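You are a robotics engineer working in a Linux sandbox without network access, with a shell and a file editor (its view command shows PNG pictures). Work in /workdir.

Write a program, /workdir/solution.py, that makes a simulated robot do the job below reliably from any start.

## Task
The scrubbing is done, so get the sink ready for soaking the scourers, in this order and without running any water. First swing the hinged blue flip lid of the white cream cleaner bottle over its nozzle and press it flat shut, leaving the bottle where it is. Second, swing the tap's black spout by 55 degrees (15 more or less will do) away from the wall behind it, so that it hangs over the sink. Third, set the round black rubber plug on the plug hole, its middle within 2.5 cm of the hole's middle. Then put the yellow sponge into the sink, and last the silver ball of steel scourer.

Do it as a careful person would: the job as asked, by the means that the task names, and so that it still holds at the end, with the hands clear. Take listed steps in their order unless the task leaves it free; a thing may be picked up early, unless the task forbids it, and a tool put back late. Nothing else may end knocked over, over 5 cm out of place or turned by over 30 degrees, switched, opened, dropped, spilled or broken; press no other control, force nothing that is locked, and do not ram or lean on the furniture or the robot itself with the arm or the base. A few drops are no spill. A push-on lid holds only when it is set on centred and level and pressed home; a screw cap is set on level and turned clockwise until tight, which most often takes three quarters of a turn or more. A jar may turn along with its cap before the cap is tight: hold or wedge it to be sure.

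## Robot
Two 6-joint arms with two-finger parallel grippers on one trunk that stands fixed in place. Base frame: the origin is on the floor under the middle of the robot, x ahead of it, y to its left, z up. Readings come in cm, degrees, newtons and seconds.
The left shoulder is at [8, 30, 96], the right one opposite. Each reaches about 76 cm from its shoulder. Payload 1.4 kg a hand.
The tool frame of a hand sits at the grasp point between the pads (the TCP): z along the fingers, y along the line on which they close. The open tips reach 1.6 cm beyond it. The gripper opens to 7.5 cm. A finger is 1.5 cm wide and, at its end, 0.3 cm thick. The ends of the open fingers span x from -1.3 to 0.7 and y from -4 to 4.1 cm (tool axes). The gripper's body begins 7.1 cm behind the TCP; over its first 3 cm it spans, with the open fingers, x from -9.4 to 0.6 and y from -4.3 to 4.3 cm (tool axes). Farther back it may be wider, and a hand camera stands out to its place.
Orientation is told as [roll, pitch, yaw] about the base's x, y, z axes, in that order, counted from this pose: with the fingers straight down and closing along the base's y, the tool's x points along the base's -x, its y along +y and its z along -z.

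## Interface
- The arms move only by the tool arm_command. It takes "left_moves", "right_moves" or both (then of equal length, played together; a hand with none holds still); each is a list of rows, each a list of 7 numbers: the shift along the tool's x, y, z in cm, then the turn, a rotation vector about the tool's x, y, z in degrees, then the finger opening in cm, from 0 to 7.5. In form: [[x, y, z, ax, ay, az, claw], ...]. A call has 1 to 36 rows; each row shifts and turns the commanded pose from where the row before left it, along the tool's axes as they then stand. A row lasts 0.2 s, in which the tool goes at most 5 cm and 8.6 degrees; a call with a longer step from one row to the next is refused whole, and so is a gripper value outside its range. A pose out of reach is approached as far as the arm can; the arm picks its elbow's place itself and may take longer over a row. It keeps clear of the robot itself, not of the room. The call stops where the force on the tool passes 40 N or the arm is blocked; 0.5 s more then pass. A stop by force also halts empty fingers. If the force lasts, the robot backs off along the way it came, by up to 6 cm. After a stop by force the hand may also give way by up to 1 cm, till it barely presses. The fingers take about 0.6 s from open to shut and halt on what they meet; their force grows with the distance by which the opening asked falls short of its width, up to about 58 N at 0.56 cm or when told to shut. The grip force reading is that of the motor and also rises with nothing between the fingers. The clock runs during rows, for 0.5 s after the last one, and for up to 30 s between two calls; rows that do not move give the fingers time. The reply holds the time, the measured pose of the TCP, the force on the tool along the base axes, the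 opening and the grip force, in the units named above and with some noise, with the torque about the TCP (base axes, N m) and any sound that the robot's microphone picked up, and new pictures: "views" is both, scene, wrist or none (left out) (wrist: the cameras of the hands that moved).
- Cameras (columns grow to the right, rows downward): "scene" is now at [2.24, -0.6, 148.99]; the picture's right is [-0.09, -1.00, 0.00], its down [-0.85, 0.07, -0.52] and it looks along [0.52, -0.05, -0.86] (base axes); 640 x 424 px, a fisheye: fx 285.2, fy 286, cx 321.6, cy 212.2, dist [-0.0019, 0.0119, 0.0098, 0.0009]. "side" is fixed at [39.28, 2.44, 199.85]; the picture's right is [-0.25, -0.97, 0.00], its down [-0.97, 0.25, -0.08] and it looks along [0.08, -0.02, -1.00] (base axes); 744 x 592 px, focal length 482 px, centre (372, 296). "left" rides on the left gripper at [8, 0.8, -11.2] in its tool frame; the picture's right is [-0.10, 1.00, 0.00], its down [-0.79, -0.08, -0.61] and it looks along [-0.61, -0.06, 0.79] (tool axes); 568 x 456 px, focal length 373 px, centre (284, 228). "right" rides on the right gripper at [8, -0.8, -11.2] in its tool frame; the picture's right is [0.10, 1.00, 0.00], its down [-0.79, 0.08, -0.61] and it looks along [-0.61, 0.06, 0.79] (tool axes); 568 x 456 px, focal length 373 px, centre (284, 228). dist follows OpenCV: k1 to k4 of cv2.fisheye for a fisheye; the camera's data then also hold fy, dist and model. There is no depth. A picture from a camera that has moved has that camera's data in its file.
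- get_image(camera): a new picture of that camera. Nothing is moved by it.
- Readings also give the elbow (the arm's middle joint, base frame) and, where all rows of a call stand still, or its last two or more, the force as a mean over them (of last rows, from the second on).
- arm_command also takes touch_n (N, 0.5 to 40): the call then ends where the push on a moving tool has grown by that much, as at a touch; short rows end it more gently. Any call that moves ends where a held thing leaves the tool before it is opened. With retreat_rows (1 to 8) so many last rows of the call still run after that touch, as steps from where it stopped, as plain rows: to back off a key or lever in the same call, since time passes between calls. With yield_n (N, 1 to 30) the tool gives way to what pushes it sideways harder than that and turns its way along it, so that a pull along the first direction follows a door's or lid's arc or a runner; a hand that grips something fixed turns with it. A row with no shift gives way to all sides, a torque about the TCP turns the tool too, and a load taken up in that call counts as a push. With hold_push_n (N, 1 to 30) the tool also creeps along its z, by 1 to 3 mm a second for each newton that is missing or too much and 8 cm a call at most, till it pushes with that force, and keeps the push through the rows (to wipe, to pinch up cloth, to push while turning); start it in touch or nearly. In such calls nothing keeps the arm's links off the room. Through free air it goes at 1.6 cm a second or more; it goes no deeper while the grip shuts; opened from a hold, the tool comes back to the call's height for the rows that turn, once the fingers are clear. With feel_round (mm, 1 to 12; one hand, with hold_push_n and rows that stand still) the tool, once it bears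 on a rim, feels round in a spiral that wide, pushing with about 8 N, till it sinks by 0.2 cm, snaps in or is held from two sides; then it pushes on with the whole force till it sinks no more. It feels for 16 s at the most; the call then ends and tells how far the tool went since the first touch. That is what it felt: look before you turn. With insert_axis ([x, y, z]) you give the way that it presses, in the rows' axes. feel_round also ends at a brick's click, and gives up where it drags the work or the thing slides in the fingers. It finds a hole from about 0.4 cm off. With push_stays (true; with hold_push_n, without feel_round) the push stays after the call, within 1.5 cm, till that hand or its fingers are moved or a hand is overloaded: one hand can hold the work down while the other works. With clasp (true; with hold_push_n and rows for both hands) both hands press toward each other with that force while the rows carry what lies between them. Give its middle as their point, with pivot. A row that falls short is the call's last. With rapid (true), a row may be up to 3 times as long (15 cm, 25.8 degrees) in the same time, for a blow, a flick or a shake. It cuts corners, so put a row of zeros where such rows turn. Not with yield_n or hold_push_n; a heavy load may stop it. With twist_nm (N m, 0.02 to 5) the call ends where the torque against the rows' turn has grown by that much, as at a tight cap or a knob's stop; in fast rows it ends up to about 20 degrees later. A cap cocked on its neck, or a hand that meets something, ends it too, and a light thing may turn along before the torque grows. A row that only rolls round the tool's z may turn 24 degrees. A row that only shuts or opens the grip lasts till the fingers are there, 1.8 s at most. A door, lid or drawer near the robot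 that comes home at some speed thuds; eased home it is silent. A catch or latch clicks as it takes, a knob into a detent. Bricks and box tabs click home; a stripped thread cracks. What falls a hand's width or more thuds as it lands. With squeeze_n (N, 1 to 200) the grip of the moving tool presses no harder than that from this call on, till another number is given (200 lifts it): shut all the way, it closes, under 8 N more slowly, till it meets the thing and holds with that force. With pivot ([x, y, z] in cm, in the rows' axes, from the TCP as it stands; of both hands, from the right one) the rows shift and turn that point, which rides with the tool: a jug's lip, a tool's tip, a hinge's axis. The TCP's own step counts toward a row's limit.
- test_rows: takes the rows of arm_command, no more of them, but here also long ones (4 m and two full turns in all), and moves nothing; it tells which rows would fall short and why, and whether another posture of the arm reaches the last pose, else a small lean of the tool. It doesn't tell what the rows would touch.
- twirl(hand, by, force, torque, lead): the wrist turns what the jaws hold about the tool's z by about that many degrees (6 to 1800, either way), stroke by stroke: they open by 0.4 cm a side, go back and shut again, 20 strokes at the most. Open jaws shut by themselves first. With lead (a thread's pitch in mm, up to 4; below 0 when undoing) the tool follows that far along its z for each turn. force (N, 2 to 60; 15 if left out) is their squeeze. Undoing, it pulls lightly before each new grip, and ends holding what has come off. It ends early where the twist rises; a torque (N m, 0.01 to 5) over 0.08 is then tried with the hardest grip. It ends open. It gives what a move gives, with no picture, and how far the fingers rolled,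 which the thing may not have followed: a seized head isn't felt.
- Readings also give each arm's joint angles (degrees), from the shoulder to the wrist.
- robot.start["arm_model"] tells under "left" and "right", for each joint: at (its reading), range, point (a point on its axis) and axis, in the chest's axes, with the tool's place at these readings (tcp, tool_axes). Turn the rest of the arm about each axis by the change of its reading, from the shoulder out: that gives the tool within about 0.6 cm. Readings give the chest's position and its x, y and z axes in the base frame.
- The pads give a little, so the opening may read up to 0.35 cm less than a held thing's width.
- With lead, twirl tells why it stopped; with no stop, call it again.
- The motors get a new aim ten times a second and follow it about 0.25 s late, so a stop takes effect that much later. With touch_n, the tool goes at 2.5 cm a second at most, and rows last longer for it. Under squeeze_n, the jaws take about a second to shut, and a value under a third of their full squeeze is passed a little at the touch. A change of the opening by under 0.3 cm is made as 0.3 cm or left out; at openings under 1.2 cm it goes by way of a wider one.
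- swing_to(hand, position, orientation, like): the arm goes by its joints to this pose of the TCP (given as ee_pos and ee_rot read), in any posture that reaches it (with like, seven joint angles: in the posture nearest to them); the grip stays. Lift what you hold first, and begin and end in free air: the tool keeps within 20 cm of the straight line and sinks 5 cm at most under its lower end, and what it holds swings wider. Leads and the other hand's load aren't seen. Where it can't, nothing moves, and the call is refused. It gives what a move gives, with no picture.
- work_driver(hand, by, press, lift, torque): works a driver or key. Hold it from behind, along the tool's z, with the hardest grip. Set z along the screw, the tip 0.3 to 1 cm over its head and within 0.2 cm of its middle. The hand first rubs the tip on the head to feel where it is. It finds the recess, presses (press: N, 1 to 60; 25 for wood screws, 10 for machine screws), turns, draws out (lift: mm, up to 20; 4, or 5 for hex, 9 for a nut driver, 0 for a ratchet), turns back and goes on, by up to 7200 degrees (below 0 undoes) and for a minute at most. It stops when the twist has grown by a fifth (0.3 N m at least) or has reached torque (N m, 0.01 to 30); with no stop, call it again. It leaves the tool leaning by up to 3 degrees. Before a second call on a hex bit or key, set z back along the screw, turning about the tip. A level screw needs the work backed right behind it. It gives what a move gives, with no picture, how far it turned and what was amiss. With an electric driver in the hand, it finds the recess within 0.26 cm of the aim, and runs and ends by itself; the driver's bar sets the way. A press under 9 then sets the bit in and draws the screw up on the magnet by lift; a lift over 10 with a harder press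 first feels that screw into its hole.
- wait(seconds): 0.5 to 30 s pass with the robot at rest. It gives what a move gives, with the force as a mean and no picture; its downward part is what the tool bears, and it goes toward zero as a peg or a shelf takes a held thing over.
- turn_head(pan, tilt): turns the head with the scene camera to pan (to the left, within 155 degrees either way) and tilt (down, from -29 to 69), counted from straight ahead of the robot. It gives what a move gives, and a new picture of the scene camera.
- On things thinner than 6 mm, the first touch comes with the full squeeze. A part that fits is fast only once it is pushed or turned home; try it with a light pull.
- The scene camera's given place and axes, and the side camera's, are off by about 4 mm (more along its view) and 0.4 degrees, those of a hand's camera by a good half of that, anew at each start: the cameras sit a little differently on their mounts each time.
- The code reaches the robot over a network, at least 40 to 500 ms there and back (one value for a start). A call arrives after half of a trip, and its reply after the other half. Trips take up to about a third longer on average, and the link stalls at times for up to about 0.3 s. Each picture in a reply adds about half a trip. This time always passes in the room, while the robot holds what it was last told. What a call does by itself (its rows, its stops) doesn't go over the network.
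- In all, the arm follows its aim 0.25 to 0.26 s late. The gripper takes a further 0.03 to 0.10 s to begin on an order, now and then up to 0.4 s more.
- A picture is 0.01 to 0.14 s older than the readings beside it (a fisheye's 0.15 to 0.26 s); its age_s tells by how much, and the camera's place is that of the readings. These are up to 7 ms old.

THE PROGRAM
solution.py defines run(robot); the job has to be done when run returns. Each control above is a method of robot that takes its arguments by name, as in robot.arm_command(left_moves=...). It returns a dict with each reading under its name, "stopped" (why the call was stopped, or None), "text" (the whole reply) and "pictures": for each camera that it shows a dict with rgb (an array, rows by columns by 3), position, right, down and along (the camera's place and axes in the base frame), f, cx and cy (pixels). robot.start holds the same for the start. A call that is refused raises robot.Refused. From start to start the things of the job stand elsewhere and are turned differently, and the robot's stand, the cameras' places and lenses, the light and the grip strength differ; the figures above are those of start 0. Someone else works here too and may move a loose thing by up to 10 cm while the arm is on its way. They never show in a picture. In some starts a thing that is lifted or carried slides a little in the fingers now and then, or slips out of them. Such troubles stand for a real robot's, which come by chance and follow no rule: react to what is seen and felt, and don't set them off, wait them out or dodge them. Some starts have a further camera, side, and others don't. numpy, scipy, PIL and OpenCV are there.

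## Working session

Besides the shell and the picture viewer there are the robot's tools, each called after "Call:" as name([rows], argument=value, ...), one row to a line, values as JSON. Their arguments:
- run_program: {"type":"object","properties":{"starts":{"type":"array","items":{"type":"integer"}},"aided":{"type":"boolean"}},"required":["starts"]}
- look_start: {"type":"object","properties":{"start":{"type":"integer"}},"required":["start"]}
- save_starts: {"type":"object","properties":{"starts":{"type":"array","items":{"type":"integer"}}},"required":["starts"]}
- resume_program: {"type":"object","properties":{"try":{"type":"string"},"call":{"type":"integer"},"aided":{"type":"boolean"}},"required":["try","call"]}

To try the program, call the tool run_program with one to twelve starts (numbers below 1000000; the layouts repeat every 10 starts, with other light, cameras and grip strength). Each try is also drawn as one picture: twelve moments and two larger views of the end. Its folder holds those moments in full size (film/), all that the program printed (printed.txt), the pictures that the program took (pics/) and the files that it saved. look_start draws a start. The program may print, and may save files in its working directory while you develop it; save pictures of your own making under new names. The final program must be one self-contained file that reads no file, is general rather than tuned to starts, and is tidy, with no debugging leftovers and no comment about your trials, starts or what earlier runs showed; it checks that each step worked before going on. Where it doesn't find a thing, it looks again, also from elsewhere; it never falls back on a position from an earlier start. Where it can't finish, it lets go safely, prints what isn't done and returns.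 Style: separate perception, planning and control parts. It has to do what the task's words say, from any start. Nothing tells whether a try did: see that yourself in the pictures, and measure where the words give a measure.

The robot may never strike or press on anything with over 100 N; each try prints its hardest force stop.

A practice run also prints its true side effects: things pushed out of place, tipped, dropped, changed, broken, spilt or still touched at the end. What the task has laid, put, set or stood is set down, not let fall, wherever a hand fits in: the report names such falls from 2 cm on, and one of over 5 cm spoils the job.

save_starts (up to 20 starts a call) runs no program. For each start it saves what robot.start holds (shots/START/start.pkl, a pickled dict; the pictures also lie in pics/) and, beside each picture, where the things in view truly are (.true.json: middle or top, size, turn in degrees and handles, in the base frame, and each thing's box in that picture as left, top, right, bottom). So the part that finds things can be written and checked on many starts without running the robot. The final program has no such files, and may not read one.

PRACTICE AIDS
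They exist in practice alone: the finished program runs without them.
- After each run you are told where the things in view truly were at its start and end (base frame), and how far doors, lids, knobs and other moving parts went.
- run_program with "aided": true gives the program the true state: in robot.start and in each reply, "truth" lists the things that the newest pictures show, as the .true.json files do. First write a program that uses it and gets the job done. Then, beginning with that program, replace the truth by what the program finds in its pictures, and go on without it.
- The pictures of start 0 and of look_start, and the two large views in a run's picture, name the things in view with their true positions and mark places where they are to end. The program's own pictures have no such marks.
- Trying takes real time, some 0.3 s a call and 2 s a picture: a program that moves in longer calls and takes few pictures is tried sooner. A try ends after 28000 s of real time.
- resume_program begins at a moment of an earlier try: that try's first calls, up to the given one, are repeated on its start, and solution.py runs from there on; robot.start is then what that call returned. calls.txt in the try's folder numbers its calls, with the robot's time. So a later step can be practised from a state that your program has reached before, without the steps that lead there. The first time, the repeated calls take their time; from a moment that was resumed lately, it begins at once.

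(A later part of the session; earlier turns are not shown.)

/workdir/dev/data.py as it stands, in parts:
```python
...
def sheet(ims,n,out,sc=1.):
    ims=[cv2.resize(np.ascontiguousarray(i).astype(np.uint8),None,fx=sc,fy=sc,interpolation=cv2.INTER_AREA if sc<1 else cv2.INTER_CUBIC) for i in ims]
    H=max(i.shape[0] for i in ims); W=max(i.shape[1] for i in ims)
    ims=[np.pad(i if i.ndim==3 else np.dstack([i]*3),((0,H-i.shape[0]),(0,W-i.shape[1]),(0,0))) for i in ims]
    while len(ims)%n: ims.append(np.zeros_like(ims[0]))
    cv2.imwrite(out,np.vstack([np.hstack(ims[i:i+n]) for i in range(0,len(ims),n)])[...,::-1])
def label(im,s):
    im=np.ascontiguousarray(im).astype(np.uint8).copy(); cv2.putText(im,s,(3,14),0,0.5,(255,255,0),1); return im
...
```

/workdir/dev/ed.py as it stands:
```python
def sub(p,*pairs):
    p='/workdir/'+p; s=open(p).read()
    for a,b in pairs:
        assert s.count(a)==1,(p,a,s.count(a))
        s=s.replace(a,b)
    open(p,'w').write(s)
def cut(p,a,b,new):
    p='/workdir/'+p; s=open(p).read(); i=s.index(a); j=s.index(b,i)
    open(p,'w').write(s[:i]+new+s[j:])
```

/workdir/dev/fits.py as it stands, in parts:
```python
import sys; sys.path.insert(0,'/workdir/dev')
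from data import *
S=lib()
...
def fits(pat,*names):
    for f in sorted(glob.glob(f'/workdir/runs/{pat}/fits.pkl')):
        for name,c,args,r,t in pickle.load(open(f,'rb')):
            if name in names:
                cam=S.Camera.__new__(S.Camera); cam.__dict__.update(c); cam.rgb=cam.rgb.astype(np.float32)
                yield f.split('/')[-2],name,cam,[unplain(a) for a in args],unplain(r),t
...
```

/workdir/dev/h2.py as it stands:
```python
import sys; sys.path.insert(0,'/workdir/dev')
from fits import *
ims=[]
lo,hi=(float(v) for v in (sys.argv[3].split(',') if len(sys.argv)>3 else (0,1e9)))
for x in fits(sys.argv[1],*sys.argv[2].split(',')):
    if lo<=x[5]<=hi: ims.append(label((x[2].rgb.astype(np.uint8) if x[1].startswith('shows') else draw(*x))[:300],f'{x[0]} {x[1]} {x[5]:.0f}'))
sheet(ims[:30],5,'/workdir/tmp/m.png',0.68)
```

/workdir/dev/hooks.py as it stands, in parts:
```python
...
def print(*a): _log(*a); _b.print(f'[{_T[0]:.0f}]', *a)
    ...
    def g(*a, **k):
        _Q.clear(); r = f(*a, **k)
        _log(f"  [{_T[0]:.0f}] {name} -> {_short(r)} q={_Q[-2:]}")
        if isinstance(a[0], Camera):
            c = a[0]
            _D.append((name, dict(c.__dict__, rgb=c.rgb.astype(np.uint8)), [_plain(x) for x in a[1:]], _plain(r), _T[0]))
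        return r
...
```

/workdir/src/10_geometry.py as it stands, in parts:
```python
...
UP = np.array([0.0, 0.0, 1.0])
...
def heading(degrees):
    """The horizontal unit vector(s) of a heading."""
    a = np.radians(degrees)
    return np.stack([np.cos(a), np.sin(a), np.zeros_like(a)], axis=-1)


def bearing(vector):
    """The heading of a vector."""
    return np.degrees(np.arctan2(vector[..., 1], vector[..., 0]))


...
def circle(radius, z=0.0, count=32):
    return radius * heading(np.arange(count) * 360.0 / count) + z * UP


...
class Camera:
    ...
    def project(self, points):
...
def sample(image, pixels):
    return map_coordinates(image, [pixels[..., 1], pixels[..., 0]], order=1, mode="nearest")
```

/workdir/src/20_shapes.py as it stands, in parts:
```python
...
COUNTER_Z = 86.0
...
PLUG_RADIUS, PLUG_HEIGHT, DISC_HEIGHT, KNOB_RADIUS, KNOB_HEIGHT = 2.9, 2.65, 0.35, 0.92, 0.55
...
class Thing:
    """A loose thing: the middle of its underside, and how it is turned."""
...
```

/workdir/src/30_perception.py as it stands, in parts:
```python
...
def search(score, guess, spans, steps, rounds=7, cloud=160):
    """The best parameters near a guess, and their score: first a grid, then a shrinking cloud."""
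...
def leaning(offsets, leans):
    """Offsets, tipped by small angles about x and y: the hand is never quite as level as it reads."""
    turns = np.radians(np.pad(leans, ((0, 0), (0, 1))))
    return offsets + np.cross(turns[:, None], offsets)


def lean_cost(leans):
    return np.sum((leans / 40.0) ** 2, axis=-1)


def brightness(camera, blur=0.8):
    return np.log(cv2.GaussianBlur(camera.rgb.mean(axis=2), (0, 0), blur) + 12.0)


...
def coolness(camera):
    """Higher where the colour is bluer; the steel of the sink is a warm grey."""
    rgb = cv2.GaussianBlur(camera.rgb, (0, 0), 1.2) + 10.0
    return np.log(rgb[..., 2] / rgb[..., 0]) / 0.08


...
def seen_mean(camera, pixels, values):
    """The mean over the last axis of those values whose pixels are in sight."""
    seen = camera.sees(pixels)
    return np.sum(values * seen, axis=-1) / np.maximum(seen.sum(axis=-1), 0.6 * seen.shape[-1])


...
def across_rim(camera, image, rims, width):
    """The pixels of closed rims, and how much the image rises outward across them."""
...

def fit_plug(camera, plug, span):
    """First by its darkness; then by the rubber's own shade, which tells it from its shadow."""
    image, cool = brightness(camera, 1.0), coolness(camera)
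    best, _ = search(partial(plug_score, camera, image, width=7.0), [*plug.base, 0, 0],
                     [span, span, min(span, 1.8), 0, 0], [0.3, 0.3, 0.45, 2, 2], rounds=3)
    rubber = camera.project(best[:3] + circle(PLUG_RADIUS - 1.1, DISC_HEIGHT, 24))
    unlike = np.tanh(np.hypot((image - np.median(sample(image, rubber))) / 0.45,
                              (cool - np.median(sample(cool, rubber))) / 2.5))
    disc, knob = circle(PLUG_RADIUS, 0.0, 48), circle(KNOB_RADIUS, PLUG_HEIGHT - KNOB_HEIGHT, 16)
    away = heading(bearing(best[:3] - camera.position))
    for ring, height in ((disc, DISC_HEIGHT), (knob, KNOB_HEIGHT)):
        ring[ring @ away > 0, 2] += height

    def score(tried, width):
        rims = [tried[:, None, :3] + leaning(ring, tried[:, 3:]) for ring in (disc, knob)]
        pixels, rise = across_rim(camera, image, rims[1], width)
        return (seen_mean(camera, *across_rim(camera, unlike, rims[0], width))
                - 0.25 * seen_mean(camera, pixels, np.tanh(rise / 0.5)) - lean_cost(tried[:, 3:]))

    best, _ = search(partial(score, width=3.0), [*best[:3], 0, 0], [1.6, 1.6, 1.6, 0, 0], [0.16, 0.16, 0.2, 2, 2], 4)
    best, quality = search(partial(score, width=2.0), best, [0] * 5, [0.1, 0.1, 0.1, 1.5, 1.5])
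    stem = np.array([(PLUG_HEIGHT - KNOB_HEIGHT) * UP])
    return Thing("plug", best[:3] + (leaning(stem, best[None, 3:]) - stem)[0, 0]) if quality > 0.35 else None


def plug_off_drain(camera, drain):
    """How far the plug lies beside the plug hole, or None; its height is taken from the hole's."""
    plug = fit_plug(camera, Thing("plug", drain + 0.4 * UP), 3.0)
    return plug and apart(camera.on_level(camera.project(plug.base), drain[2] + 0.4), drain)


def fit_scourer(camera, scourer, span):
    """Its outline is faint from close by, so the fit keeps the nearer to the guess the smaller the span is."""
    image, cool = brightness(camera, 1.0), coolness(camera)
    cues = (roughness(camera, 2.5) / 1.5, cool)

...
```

View /workdir/tmp/m.png

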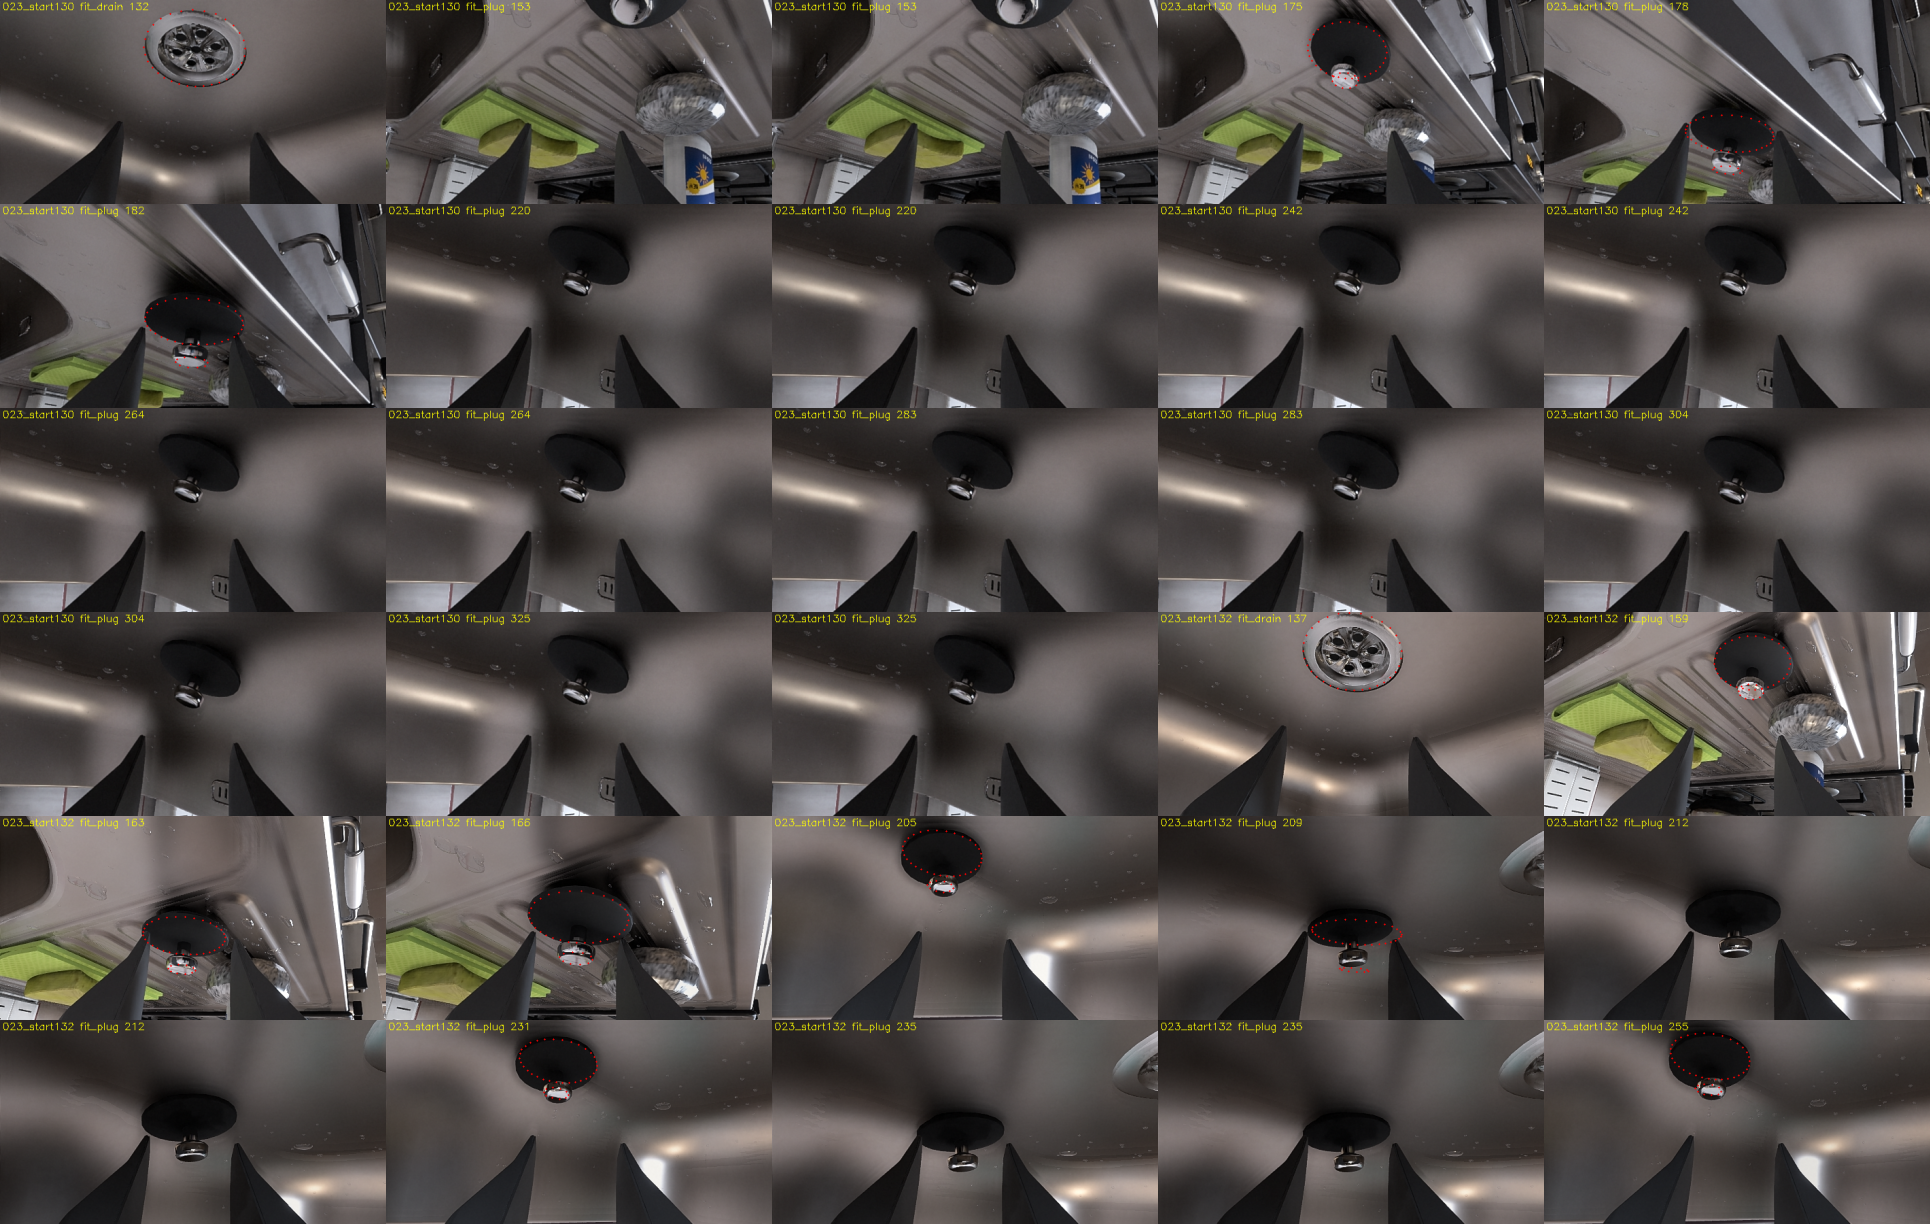

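```bash
cd /workdir; cat runs/023_start133/printed.txt | head -40; grep -n "find_sponge\|fit_sponge\|plan_transfer" runs/023_start133/log.txt | tail -40; python dev/h2.py '023_start133' fit_sponge,find_sponge 280,420
```

```text
[158] DROPPED plug at [-12.75  17.09  94.27]
[158] Starting the step anew: dropped on purpose
[181] Starting the step anew: the hand's camera doesn't show the plug where it was
[210] Starting the step anew: the fingers have no firm hold of the plug
[321] DROPPED sponge at [-8.91 10.45 97.55]
[321] Starting the step anew: dropped on purpose
[361] Starting the step anew: the sponge is no longer where it was
[414] Starting the step anew: the sponge is no longer where it was
[470] Starting the step anew: the sponge is no longer where it was
[522] Starting the step anew: the sponge is no longer where it was
[579] Starting the step anew: the sponge is no longer where it was
[633] Starting the step anew: the sponge is no longer where it was
[687] Starting the step anew: the sponge is no longer where it was
[706] Not done: put the sponge into the sink; put the steel scourer into the sink
194:  [436] find_sponge -> None q=[0.18, 0.18]
196:  [436] find_sponge -> None q=[0.18, 0.18]
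197:  [436] find_sponge -> None q=[0.07, 0.08]
198:  [436] find_sponge -> None q=[0.08, 0.1]
199:  [436] find_sponge -> [ 52.81 -27.05  72.7 ] yaw -146 q=[0.66, 0.65]
201:  [436] plan_transfer -> Grasp(side='right', yaw=np.float64(76.1646065692355), tilt=9) q=[]
203:  [436] plan_transfer -> Grasp(side='right', yaw=np.float64(76.1646065692355), tilt=9) q=[]
205:  [470] fit_sponge -> [ 48.77 -31.42  79.06] yaw -77 F q=[0.77, 0.81]
209:  [491] find_sponge -> None q=[0.19, 0.19]
211:  [491] find_sponge -> None q=[0.19, 0.19]
212:  [491] find_sponge -> None q=[0.1, 0.1]
213:  [491] find_sponge -> None q=[0.07, 0.08]
214:  [491] find_sponge -> [ 52.82 -27.04  72.7 ] yaw -146 q=[0.66, 0.64]
216:  [491] plan_transfer -> Grasp(side='right', yaw=np.float64(75.82833637820636), tilt=9) q=[]
218:  [491] plan_transfer -> Grasp(side='right', yaw=np.float64(75.82833637820636), tilt=9) q=[]
220:  [522] fit_sponge -> [ 48.4  -31.76  79.87] yaw -76 F q=[0.79, 0.81]
224:  [545] find_sponge -> None q=[0.19, 0.19]
226:  [545] find_sponge -> None q=[0.19, 0.2]
227:  [545] find_sponge -> None q=[0.09, 0.1]
228:  [545] find_sponge -> None q=[0.09, 0.1]
229:  [545] find_sponge -> [ 52.85 -27.04  72.7 ] yaw -146 q=[0.67, 0.65]
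231:  [545] plan_transfer -> Grasp(side='right', yaw=np.float64(75.80424281685032), tilt=9) q=[]
233:  [545] plan_transfer -> Grasp(side='right', yaw=np.float64(75.80424281685032), tilt=9) q=[]
235:  [579] fit_sponge -> [ 48.77 -31.07  78.08] yaw 113 F q=[0.67, 0.88]
239:  [601] find_sponge -> None q=[0.19, 0.18]
241:  [601] find_sponge -> None q=[0.19, 0.2]
242:  [601] find_sponge -> None q=[0.08, 0.08]
243:  [601] find_sponge -> None q=[0.09, 0.1]
244:  [601] find_sponge -> [ 52.85 -27.06  72.7 ] yaw -146 q=[0.66, 0.65]
246:  [601] plan_transfer -> Grasp(side='right', yaw=np.float64(76.07552852855389), tilt=9) q=[]
248:  [601] plan_transfer -> Grasp(side='right', yaw=np.float64(76.07552852855389), tilt=9) q=[]
250:  [633] fit_sponge -> [ 49.13 -31.08  79.11] yaw -84 F q=[0.77, 0.82]
254:  [654] find_sponge -> None q=[0.19, 0.19]
256:  [654] find_sponge -> None q=[0.18, 0.19]
257:  [654] find_sponge -> None q=[0.09, 0.1]
258:  [654] find_sponge -> None q=[0.07, 0.08]
259:  [654] find_sponge -> [ 52.82 -27.03  72.7 ] yaw -146 q=[0.66, 0.64]
261:  [654] plan_transfer -> Grasp(side='right', yaw=np.float64(76.08237011450774), tilt=9) q=[]
263:  [654] plan_transfer -> Grasp(side='right', yaw=np.float64(76.08237011450774), tilt=9) q=[]
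265:  [687] fit_sponge -> [ 49.01 -30.73  78.4 ] yaw 101 q=[0.88, 0.82]
```

View /workdir/tmp/m.png

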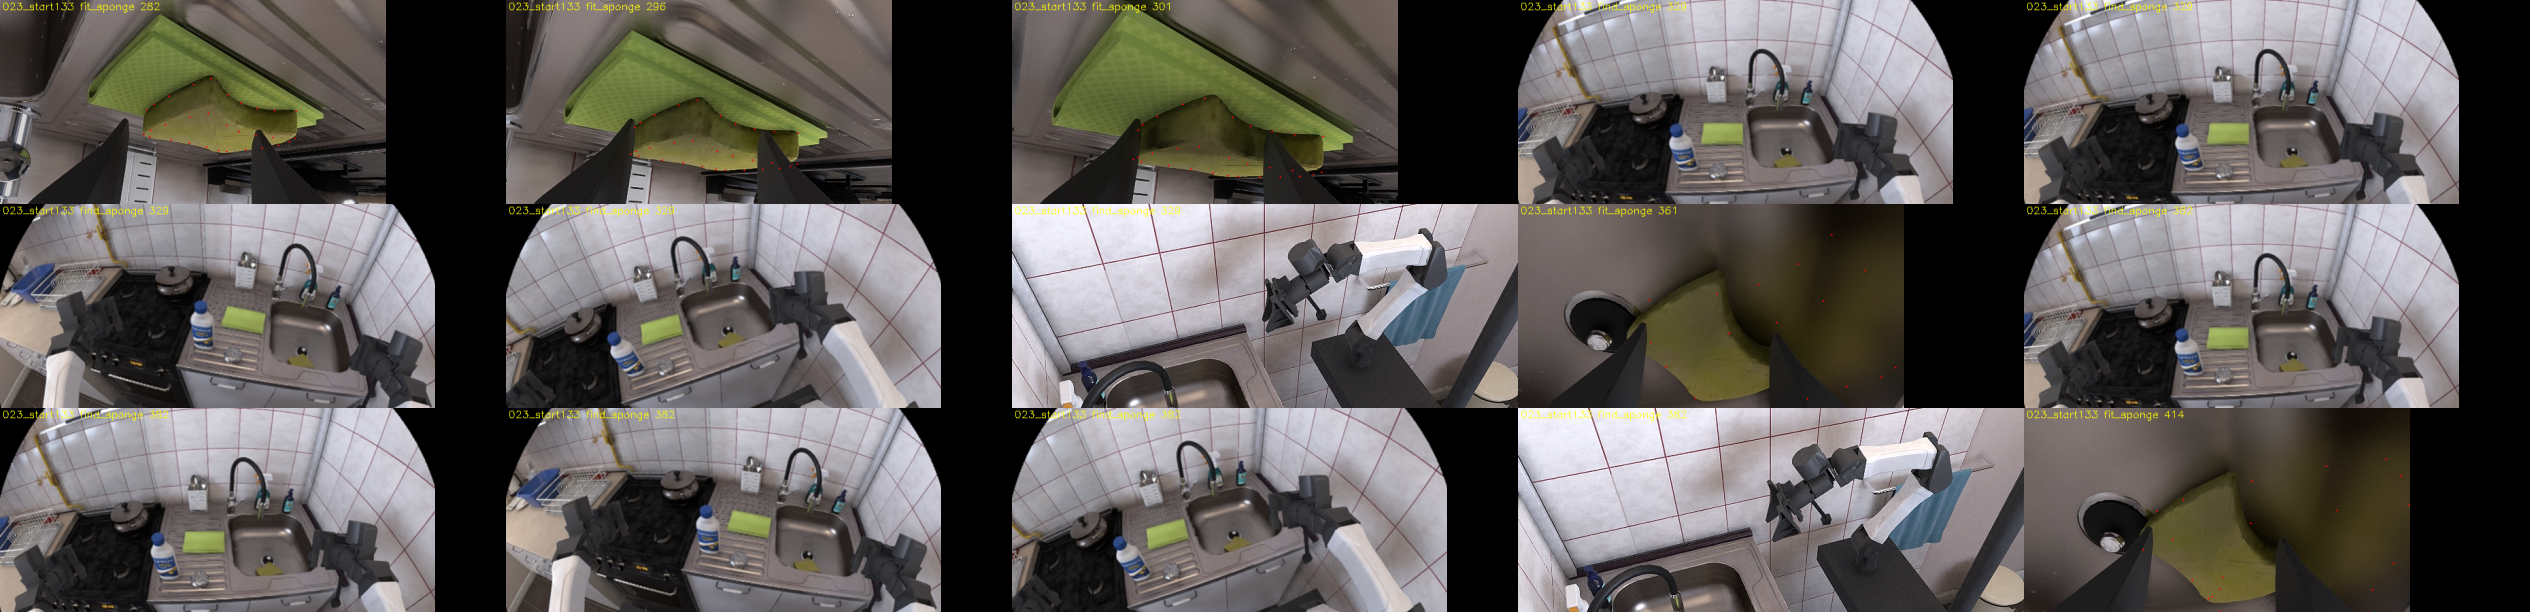

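```bash
cd /workdir; cat dev/data.py; grep -n "plug" runs/023_start133/log.txt | head -40; grep -n "fit_plug" runs/023_start13[02]/log.txt | head -40
```

```text
import pickle,glob,os,sys,numpy as np,cv2
np.set_printoptions(precision=2,suppress=True,linewidth=170)
def lib(*extra):
    ns={'__name__':'sol'}
    import types
    m=types.ModuleType('sol'); sys.modules['sol']=m
    for f in sorted(glob.glob('/workdir/src/*.py'))+list(extra): exec(compile(open(f).read(),f,'exec'),m.__dict__)
    return m
def items(*tags,pat='*'):
    for f in sorted(glob.glob(f'/workdir/runs/{pat}/data.pkl')):
        for tag,pic,rd,T in pickle.load(open(f,'rb')):
            if tag in tags: yield f.split('/')[-2],tag,pic,rd,T
def sheet(ims,n,out,sc=1.):
    ims=[cv2.resize(np.ascontiguousarray(i).astype(np.uint8),None,fx=sc,fy=sc,interpolation=cv2.INTER_AREA if sc<1 else cv2.INTER_CUBIC) for i in ims]
    H=max(i.shape[0] for i in ims); W=max(i.shape[1] for i in ims)
    ims=[np.pad(i if i.ndim==3 else np.dstack([i]*3),((0,H-i.shape[0]),(0,W-i.shape[1]),(0,0))) for i in ims]
    while len(ims)%n: ims.append(np.zeros_like(ims[0]))
    cv2.imwrite(out,np.vstack([np.hstack(ims[i:i+n]) for i in range(0,len(ims),n)])[...,::-1])
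def label(im,s):
    im=np.ascontiguousarray(im).astype(np.uint8).copy(); cv2.putText(im,s,(3,14),0,0.5,(255,255,0),1); return im
from scipy.spatial.transform import Rotation
def mount(side):
    ms=[]
    for s in [0,1,2,3,4,5,6,7,8,9]:
        st=pickle.load(open(f'/workdir/shots/{s}/start.pkl','rb')); p=st['pictures'][side]
        R=Rotation.from_euler('xyz',st[side+'_ee_rot'],degrees=True).as_matrix()@np.diag([-1.,1,-1])
        ms.append(np.vstack([(np.array(p['position'])-st[side+'_ee_pos'])@R,np.array([p['right'],p['down'],p['along']])@R]))
    m=np.mean(ms,0); u,_,v=np.linalg.svd(m[1:]); return m[0],u@v
MOUNT={s:mount(s) for s in('left','right')}
def tool_of(p,side):
    A=np.array([p['right'],p['down'],p['along']]); o,M=MOUNT[side]
    R=A.T@M
    return np.array(p['position'])-R@o,R
LOG=[]
def report(name,*v):
    if len(v)==2 and isinstance(v[0],np.ndarray) and v[0].size>100:
        s,p=v; i=np.argmax(s); far=np.linalg.norm(p[:,:3]-p[i,:3],axis=1)>5; j=np.argmax(np.where(far,s,-9)); v=(s[i],s[j],p[j,:3].round(0))
    LOG.append(name+' '+' '.join(str(np.round(x,2)) for x in v))
def log():
    s=' | '.join(LOG); LOG.clear(); return s
6:  [0] find_plug -> [47.76 -2.02 86.  ] yaw 0 q=[]
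14:  [18] find_plug -> [47.84 -1.76 86.  ] yaw 0 q=[]
60:  [125] find_plug -> [47.84 -1.76 86.  ] yaw 0 q=[]
67:  [138] fit_plug -> [47.62 -0.57 87.29] yaw 0 q=[0.8, 0.68]
69:  [141] fit_plug -> [47.67 -0.47 87.03] yaw 0 q=[0.76, 0.65]
71:  [144] fit_plug -> [47.61 -0.74 86.93] yaw 0 q=[0.74, 0.64]
79:DROPPED plug at [-12.75  17.09  94.27]
83:  [165] find_plug -> [ 62.09 -42.2   72.3 ] yaw 0 q=[]
90:  [178] fit_plug -> [ 61.6  -41.69  72.96] yaw 0 q=[0.52, 0.45]
92:  [181] fit_plug -> None q=[0.37, 0.3]
93:  [181] fit_plug -> None q=[0.37, 0.31]
94:Starting the step anew: the hand's camera doesn't show the plug where it was
96:  [188] find_plug -> [ 61.47 -41.62  72.3 ] yaw 0 q=[]
102:  [200] fit_plug -> [ 61.75 -41.85  72.83] yaw 0 q=[0.55, 0.47]
104:  [203] fit_plug -> [ 61.59 -42.33  72.99] yaw 0 q=[0.49, 0.47]
106:  [205] fit_plug -> None q=[0.36, 0.32]
107:  [205] fit_plug -> [ 61.52 -42.22  72.9 ] yaw 0 q=[0.37, 0.35]
109:Starting the step anew: the fingers have no firm hold of the plug
112:  [218] find_plug -> [ 60.84 -40.43  72.3 ] yaw 0 q=[]
119:  [230] fit_plug -> [ 61.54 -40.32  73.58] yaw 0 q=[0.64, 0.59]
121:  [233] fit_plug -> [ 61.24 -40.61  73.61] yaw 0 q=[0.54, 0.45]
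123:  [236] fit_plug -> [ 61.65 -41.23  73.53] yaw 0 q=[0.45, 0.36]
136:  [264] fit_plug -> [ 62.06 -28.49  72.77] yaw 0 q=[0.64, 0.58]
138:  [271] find_plug -> [ 61.75 -29.    72.3 ] yaw 0 q=[]
162:  [329] find_plug -> [ 62.35 -28.99  72.3 ] yaw 0 q=[]
178:  [382] find_plug -> [ 62.35 -28.99  72.3 ] yaw 0 q=[]
193:  [436] find_plug -> [ 62.35 -28.99  72.3 ] yaw 0 q=[]
208:  [491] find_plug -> [ 62.35 -28.99  72.3 ] yaw 0 q=[]
223:  [545] find_plug -> [ 62.35 -28.99  72.3 ] yaw 0 q=[]
238:  [601] find_plug -> [ 62.35 -28.99  72.3 ] yaw 0 q=[]
253:  [654] find_plug -> [ 62.35 -28.99  72.3 ] yaw 0 q=[]
runs/023_start130/log.txt:69:  [153] fit_plug -> None q=[0.21, 0.18]
runs/023_start130/log.txt:70:  [153] fit_plug -> None q=[0.21, 0.17]
runs/023_start130/log.txt:79:  [175] fit_plug -> [34.58 -2.4  85.26] yaw 0 q=[0.55, 0.48]
runs/023_start130/log.txt:81:  [178] fit_plug -> [34.5  -2.86 85.88] yaw 0 q=[0.52, 0.52]
runs/023_start130/log.txt:83:  [182] fit_plug -> [34.69 -2.14 85.73] yaw 0 q=[0.59, 0.5]
runs/023_start130/log.txt:102:  [220] fit_plug -> None q=[0.3, 0.27]
runs/023_start130/log.txt:103:  [220] fit_plug -> None q=[0.31, 0.27]
runs/023_start130/log.txt:112:  [242] fit_plug -> None q=[0.37, 0.31]
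runs/023_start130/log.txt:113:  [242] fit_plug -> None q=[0.39, 0.31]
runs/023_start130/log.txt:122:  [264] fit_plug -> None q=[0.3, 0.26]
runs/023_start130/log.txt:123:  [264] fit_plug -> None q=[0.32, 0.27]
runs/023_start130/log.txt:132:  [283] fit_plug -> None q=[0.31, 0.27]
runs/023_start130/log.txt:133:  [283] fit_plug -> None q=[0.3, 0.25]
runs/023_start130/log.txt:142:  [304] fit_plug -> None q=[0.3, 0.26]
runs/023_start130/log.txt:143:  [304] fit_plug -> None q=[0.3, 0.26]
runs/023_start130/log.txt:152:  [325] fit_plug -> None q=[0.41, 0.35]
runs/023_start130/log.txt:153:  [325] fit_plug -> None q=[0.4, 0.34]
runs/023_start132/log.txt:67:  [159] fit_plug -> [44.21  1.87 85.53] yaw 0 q=[0.59, 0.53]
runs/023_start132/log.txt:69:  [163] fit_plug -> [44.55  1.82 85.74] yaw 0 q=[0.62, 0.52]
runs/023_start132/log.txt:71:  [166] fit_plug -> [44.45  1.72 85.82] yaw 0 q=[0.66, 0.59]
runs/023_start132/log.txt:90:  [205] fit_plug -> [ 60.51 -36.72  71.77] yaw 0 q=[0.46, 0.38]
runs/023_start132/log.txt:92:  [209] fit_plug -> [ 60.19 -35.64  72.89] yaw 0 q=[0.35, 0.35]
runs/023_start132/log.txt:94:  [212] fit_plug -> None q=[0.37, 0.33]
runs/023_start132/log.txt:95:  [212] fit_plug -> None q=[0.37, 0.34]
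runs/023_start132/log.txt:104:  [231] fit_plug -> [ 60.79 -36.84  71.67] yaw 0 q=[0.49, 0.4]
runs/023_start132/log.txt:106:  [235] fit_plug -> None q=[0.37, 0.34]
runs/023_start132/log.txt:107:  [235] fit_plug -> None q=[0.39, 0.32]
runs/023_start132/log.txt:116:  [255] fit_plug -> [ 60.48 -36.69  71.77] yaw 0 q=[0.42, 0.35]
runs/023_start132/log.txt:118:  [258] fit_plug -> None q=[0.41, 0.35]
runs/023_start132/log.txt:119:  [258] fit_plug -> None q=[0.41, 0.33]
runs/023_start132/log.txt:128:  [277] fit_plug -> [ 60.66 -36.43  72.37] yaw 0 q=[0.66, 0.6]
runs/023_start132/log.txt:130:  [281] fit_plug -> None q=[0.35, 0.31]
runs/023_start132/log.txt:131:  [281] fit_plug -> None q=[0.34, 0.31]
runs/023_start132/log.txt:140:  [301] fit_plug -> [ 60.66 -36.94  71.59] yaw 0 q=[0.42, 0.36]
runs/023_start132/log.txt:142:  [305] fit_plug -> None q=[0.39, 0.32]
runs/023_start132/log.txt:143:  [305] fit_plug -> None q=[0.41, 0.32]
runs/023_start132/log.txt:152:  [325] fit_plug -> [ 60.55 -36.82  71.71] yaw 0 q=[0.46, 0.39]
runs/023_start132/log.txt:154:  [329] fit_plug -> None q=[0.39, 0.34]
runs/023_start132/log.txt:155:  [329] fit_plug -> None q=[0.33, 0.34]
runs/023_start132/log.txt:164:  [349] fit_plug -> [ 60.66 -36.37  72.39] yaw 0 q=[0.63, 0.59]
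```

```bash
cd /workdir; cp -r src src_v2; cat > tmp/e1.py <<'EOF'
import sys; sys.path.insert(0,'/workdir/dev')
from ed import *
sub('src/30_perception.py',
('''    """Offsets, tipped by small angles about x and y: the hand is never quite as level as it reads."""
    turns = np.radians(np.pad(leans, ((0, 0), (0, 1))))
    return offsets + np.cross(turns[:, None], offsets)
''','''    """Offsets, tipped by angles about x and y: the hand is never quite as level as it reads."""
    turns = Rotation.from_rotvec(np.pad(leans, ((0, 0), (0, 1))), degrees=True)
    return offsets @ turns.as_matrix().transpose(0, 2, 1)
'''))
cut('src/30_perception.py','def fit_plug(','def plug_off_drain','''def fit_plug(camera, plug, span):
    """First by its darkness; then by the rubber's own shade, which tells it from its shadow."""
    image, cool = brightness(camera, 1.0), coolness(camera)
    rough, _ = search(partial(plug_score, camera, image, width=7.0), [*plug.base, 0, 0],
                      [span, span, min(span, 1.8), 0, 0], [0.3, 0.3, 0.45, 2, 2], rounds=3)
    rubber = camera.project(rough[:3] + circle(PLUG_RADIUS - 1.1, DISC_HEIGHT, 24))
    unlike = np.tanh(np.hypot((image - np.median(sample(image, rubber))) / 0.45,
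                              (cool - np.median(sample(cool, rubber))) / 2.5))
    disc, knob = circle(PLUG_RADIUS, 0.0, 48), circle(KNOB_RADIUS, PLUG_HEIGHT - KNOB_HEIGHT, 16)
    away = heading(bearing(rough[:3] - camera.position))
    for ring, height in ((disc, DISC_HEIGHT), (knob, KNOB_HEIGHT)):
        ring[ring @ away > 0, 2] += height

    def score(tried, width, slope):
        rims = [tried[:, None, :3] + leaning(ring, tried[:, 3:]) for ring in (disc, knob)]
        pixels, rise = across_rim(camera, image, rims[1], width)
        return (seen_mean(camera, *across_rim(camera, unlike, rims[0], width))
                - 0.25 * seen_mean(camera, pixels, np.tanh(rise / 0.5))
                - lean_cost(tried[:, 3:] - slope) - lean_cost(slope) / 4)

    def fit_on(slope):
        best, _ = search(partial(score, width=3.0, slope=slope), [*rough[:3], *slope],
                         [1.6, 1.6, 1.6, 0, 0], [0.16, 0.16, 0.2, 2, 2], rounds=4)
        return search(partial(score, width=2.0, slope=slope), best, [0] * 5, [0.1, 0.1, 0.1, 1.5, 1.5])

    slopes = [np.zeros(2)]
    if plug.base[2] < COUNTER_Z - 6:    # in the bowl it may lie on the rounded edge of the floor
        slopes += list(circle(18.0, 0.0, 8)[:, :2])
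    best, quality = max(map(fit_on, slopes), key=lambda fit: fit[1])
    stem = np.array([(PLUG_HEIGHT - KNOB_HEIGHT) * UP])
    knob_shift = (leaning(stem, best[None, 3:]) - stem)[0, 0]
    return Thing("plug", best[:3] + knob_shift, lean=best[3:]) if quality > 0.35 else None


''')
EOF
python tmp/e1.py
cat > dev/r1.py <<'EOF'
import sys,time; sys.path.insert(0,'/workdir/dev')
from fits import *
from multiprocessing import Pool
X=[x for p in sys.argv[1].split(',') for x in fits(p,'fit_plug') if x[3][0].base[2]<80]
def one(i):
    run,name,c,args,f,t=X[i]; Q=[]; s0=S.search
    def s(*a,**k): r=s0(*a,**k); Q.append(r[1]); return r
    S.search=s; t0=time.process_time(); g=S.fit_plug(c,*args); S.search=s0
    im=c.rgb.astype(np.uint8).copy()
    if g is not None:
        stem=np.array([[0,0,2.1]]); b=g.base-(S.leaning(stem,g.lean[None])-stem)[0,0]
        for ring in (S.circle(2.9,.3),S.circle(.92,2.65,10)):
            for a in c.project(b+S.leaning(ring,g.lean[None])[0]): cv2.circle(im,tuple(int(round(v)) for v in a),1,(255,0,0),-1)
    return f"{run} {t:.0f} old {f and f.base} new {g and g.base} lean {g and g.lean} level {Q[2]:.2f} best {max(Q[4::2]):.2f} cpu {time.process_time()-t0:.1f}",label(im[:260,130:440],f'{run} {t:.0f}')
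with Pool(8) as p: R=p.map(one,range(len(X)))
for s,_ in R: print(s)
sheet([i for _,i in R][:48],8,'/workdir/tmp/m.png',0.8)
EOF
nproc; OMP_NUM_THREADS=1 python dev/r1.py '023*,022*' | cut -c1-170
```

```text
2
023_start130 220 old None new [60.3  -7.77 71.45] lean [18.3   1.28] level 0.27 best 0.42 cpu 4.3
023_start130 220 old None new [60.41 -7.67 71.4 ] lean [18.47  1.15] level 0.26 best 0.44 cpu 3.3
023_start130 242 old None new [60.45 -7.63 71.37] lean [17.98  0.98] level 0.27 best 0.42 cpu 4.0
023_start130 242 old None new [60.02 -8.83 71.42] lean [21.36  2.52] level 0.31 best 0.41 cpu 3.2
023_start130 264 old None new [60.57 -7.59 71.38] lean [18.45  0.59] level 0.26 best 0.41 cpu 4.5
023_start130 264 old None new [ 57.93 -10.59  72.6 ] lean [15.85  6.76] level 0.27 best 0.53 cpu 3.0
023_start130 283 old None new [60.63 -7.48 71.32] lean [18.33  0.51] level 0.27 best 0.41 cpu 4.0
023_start130 283 old None new [60.51 -7.61 71.38] lean [18.29  0.74] level 0.25 best 0.40 cpu 3.2
023_start130 304 old None new [60.46 -7.65 71.43] lean [18.08  0.69] level 0.27 best 0.41 cpu 4.8
023_start130 304 old None new [60.49 -7.63 71.41] lean [18.18  0.64] level 0.26 best 0.40 cpu 2.9
023_start130 325 old None new [60.38 -7.71 71.43] lean [17.63  0.73] level 0.37 best 0.44 cpu 4.3
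023_start130 325 old None new [60.58 -7.47 71.35] lean [18.09  0.6 ] level 0.34 best 0.42 cpu 2.9
023_start132 205 old [ 60.51 -36.72  71.77] new [ 60.61 -36.3   72.45] lean [-7.33  5.04] level 0.39 best 0.53 cpu 3.8
023_start132 209 old [ 60.19 -35.64  72.89] new [ 60.15 -35.58  72.9 ] lean [-4.69  4.79] level 0.35 best 0.27 cpu 3.0
023_start132 212 old None new None lean None level 0.33 best 0.31 cpu 4.2
023_start132 212 old None new None lean None level 0.34 best 0.32 cpu 3.2
023_start132 231 old [ 60.79 -36.84  71.67] new [ 60.78 -36.82  71.68] lean [-3.44  1.17] level 0.40 best 0.39 cpu 2.8
023_start132 235 old None new None lean None level 0.35 best 0.27 cpu 2.1
023_start132 235 old None new None lean None level 0.32 best 0.25 cpu 2.4
023_start132 255 old [ 60.48 -36.69  71.77] new [ 60.47 -36.28  71.88] lean [-16.65  -2.7 ] level 0.35 best 0.38 cpu 2.2
023_start132 258 old None new None lean None level 0.34 best 0.27 cpu 2.6
023_start132 258 old None new None lean None level 0.33 best 0.25 cpu 2.2
023_start132 277 old [ 60.66 -36.43  72.37] new [ 60.59 -36.31  72.45] lean [-6.69  4.57] level 0.60 best 0.54 cpu 2.7
023_start132 281 old None new None lean None level 0.31 best 0.27 cpu 2.2
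023_start132 281 old None new None lean None level 0.31 best 0.28 cpu 2.5
023_start132 301 old [ 60.66 -36.94  71.59] new [ 60.58 -36.28  72.45] lean [-6.82  5.03] level 0.36 best 0.54 cpu 2.1
023_start132 305 old None new None lean None level 0.33 best 0.28 cpu 2.4
023_start132 305 old None new None lean None level 0.31 best 0.27 cpu 2.2
023_start132 325 old [ 60.55 -36.82  71.71] new [ 60.62 -36.32  72.45] lean [-7.02  5.15] level 0.38 best 0.55 cpu 2.4
023_start132 329 old None new None lean None level 0.34 best 0.27 cpu 2.1
023_start132 329 old None new None lean None level 0.31 best 0.28 cpu 2.3
023_start132 349 old [ 60.66 -36.37  72.39] new [ 60.58 -36.25  72.46] lean [-6.72  4.69] level 0.59 best 0.53 cpu 2.2
023_start132 353 old None new None lean None level 0.30 best 0.28 cpu 1.9
023_start132 353 old None new [ 60.58 -36.2   72.62] lean [-6.32  5.07] level 0.41 best 0.27 cpu 1.9
023_start133 178 old [ 61.6  -41.69  72.96] new [ 61.42 -41.17  73.68] lean [-8.63 -0.84] level 0.45 best 0.50 cpu 2.2
023_start133 181 old None new None lean None level 0.30 best 0.26 cpu 1.7
023_start133 181 old None new None lean None level 0.31 best 0.28 cpu 2.1
023_start133 200 old [ 61.75 -41.85  72.83] new [ 61.37 -41.34  73.34] lean [-11.91  -6.59] level 0.47 best 0.49 cpu 1.9
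023_start133 203 old [ 61.59 -42.33  72.99] new [ 61.54 -42.25  73.02] lean [-6.25  0.25] level 0.46 best 0.44 cpu 2.1
023_start133 205 old None new [ 61.51 -42.27  73.  ] lean [-14.93  -2.03] level 0.33 best 0.41 cpu 1.7
023_start133 205 old [ 61.52 -42.22  72.9 ] new [ 61.49 -42.25  73.02] lean [-14.61  -1.97] level 0.39 best 0.42 cpu 2.0
023_start133 230 old [ 61.54 -40.32  73.58] new [ 61.51 -40.28  73.6 ] lean [-4.01  0.4 ] level 0.58 best 0.43 cpu 1.8
023_start133 233 old [ 61.24 -40.61  73.61] new [ 61.2  -40.57  73.63] lean [-3.95  0.49] level 0.45 best 0.37 cpu 2.0
023_start133 236 old [ 61.65 -41.23  73.53] new [ 61.63 -41.41  72.82] lean [-11.39  -2.29] level 0.43 best 0.45 cpu 1.7
023_start133 264 old [ 62.06 -28.49  72.77] new [ 62.07 -28.49  72.77] lean [-0.83 -0.17] level 0.59 best 0.53 cpu 2.1
022_start121 164 old [ 55.92 -18.53  71.56] new [ 56.16 -18.52  72.28] lean [-0.44 13.56] level 0.43 best 0.53 cpu 1.9
022_start122 182 old [ 61.41 -23.18  71.33] new [ 61.41 -23.18  71.34] lean [ 3.68 -0.73] level 0.67 best 0.51 cpu 2.1
022_start123 146 old [ 62.18 -28.41  72.84] new [ 62.17 -28.41  72.84] lean [-0.58 -0.26] level 0.64 best 0.54 cpu 1.9
022_start124 150 old [ 56.29 -23.62  71.75] new [ 56.48 -23.47  72.4 ] lean [-9.45 11.02] level 0.44 best 0.54 cpu 1.9
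022_start125 146 old [ 61.63 -28.27  71.96] new [ 61.63 -28.27  71.96] lean [-3.02  1.49] level 0.65 best 0.42 cpu 1.8
022_start126 228 old [ 56.14 -18.51  72.92] new [ 56.18 -18.41  72.86] lean [-7.38 12.61] level 0.44 best 0.50 cpu 2.0
022_start127 147 old [ 57.05 -23.37  72.49] new [ 57.05 -23.37  72.5 ] lean [-1.55  0.9 ] level 0.63 best 0.55 cpu 1.8
022_start128 151 old [ 62.35 -26.92  69.58] new [ 61.21 -28.39  71.95] lean [-9.33 13.97] level 0.40 best 0.46 cpu 2.0
022_start128 166 old [ 61.13 -28.29  71.9 ] new [ 61.11 -28.34  71.88] lean [-8.99 14.15] level 0.36 best 0.56 cpu 2.0
022_start128 170 old None new [ 62.01 -27.55  70.94] lean [-9.07 12.65] level 0.25 best 0.42 cpu 2.0
022_start128 170 old [ 61.82 -27.71  70.36] new [ 62.   -27.58  70.95] lean [-9.02 12.58] level 0.35 best 0.40 cpu 1.8
022_start128 177 old [ 62.33 -27.95  70.91] new [ 62.32 -27.96  70.91] lean [-0.45  5.26] level 0.52 best 0.31 cpu 2.1
022_start128 199 old [ 61.54 -28.27  71.05] new [ 61.54 -28.27  71.05] lean [1.51 0.93] level 0.63 best 0.48 cpu 1.9
```

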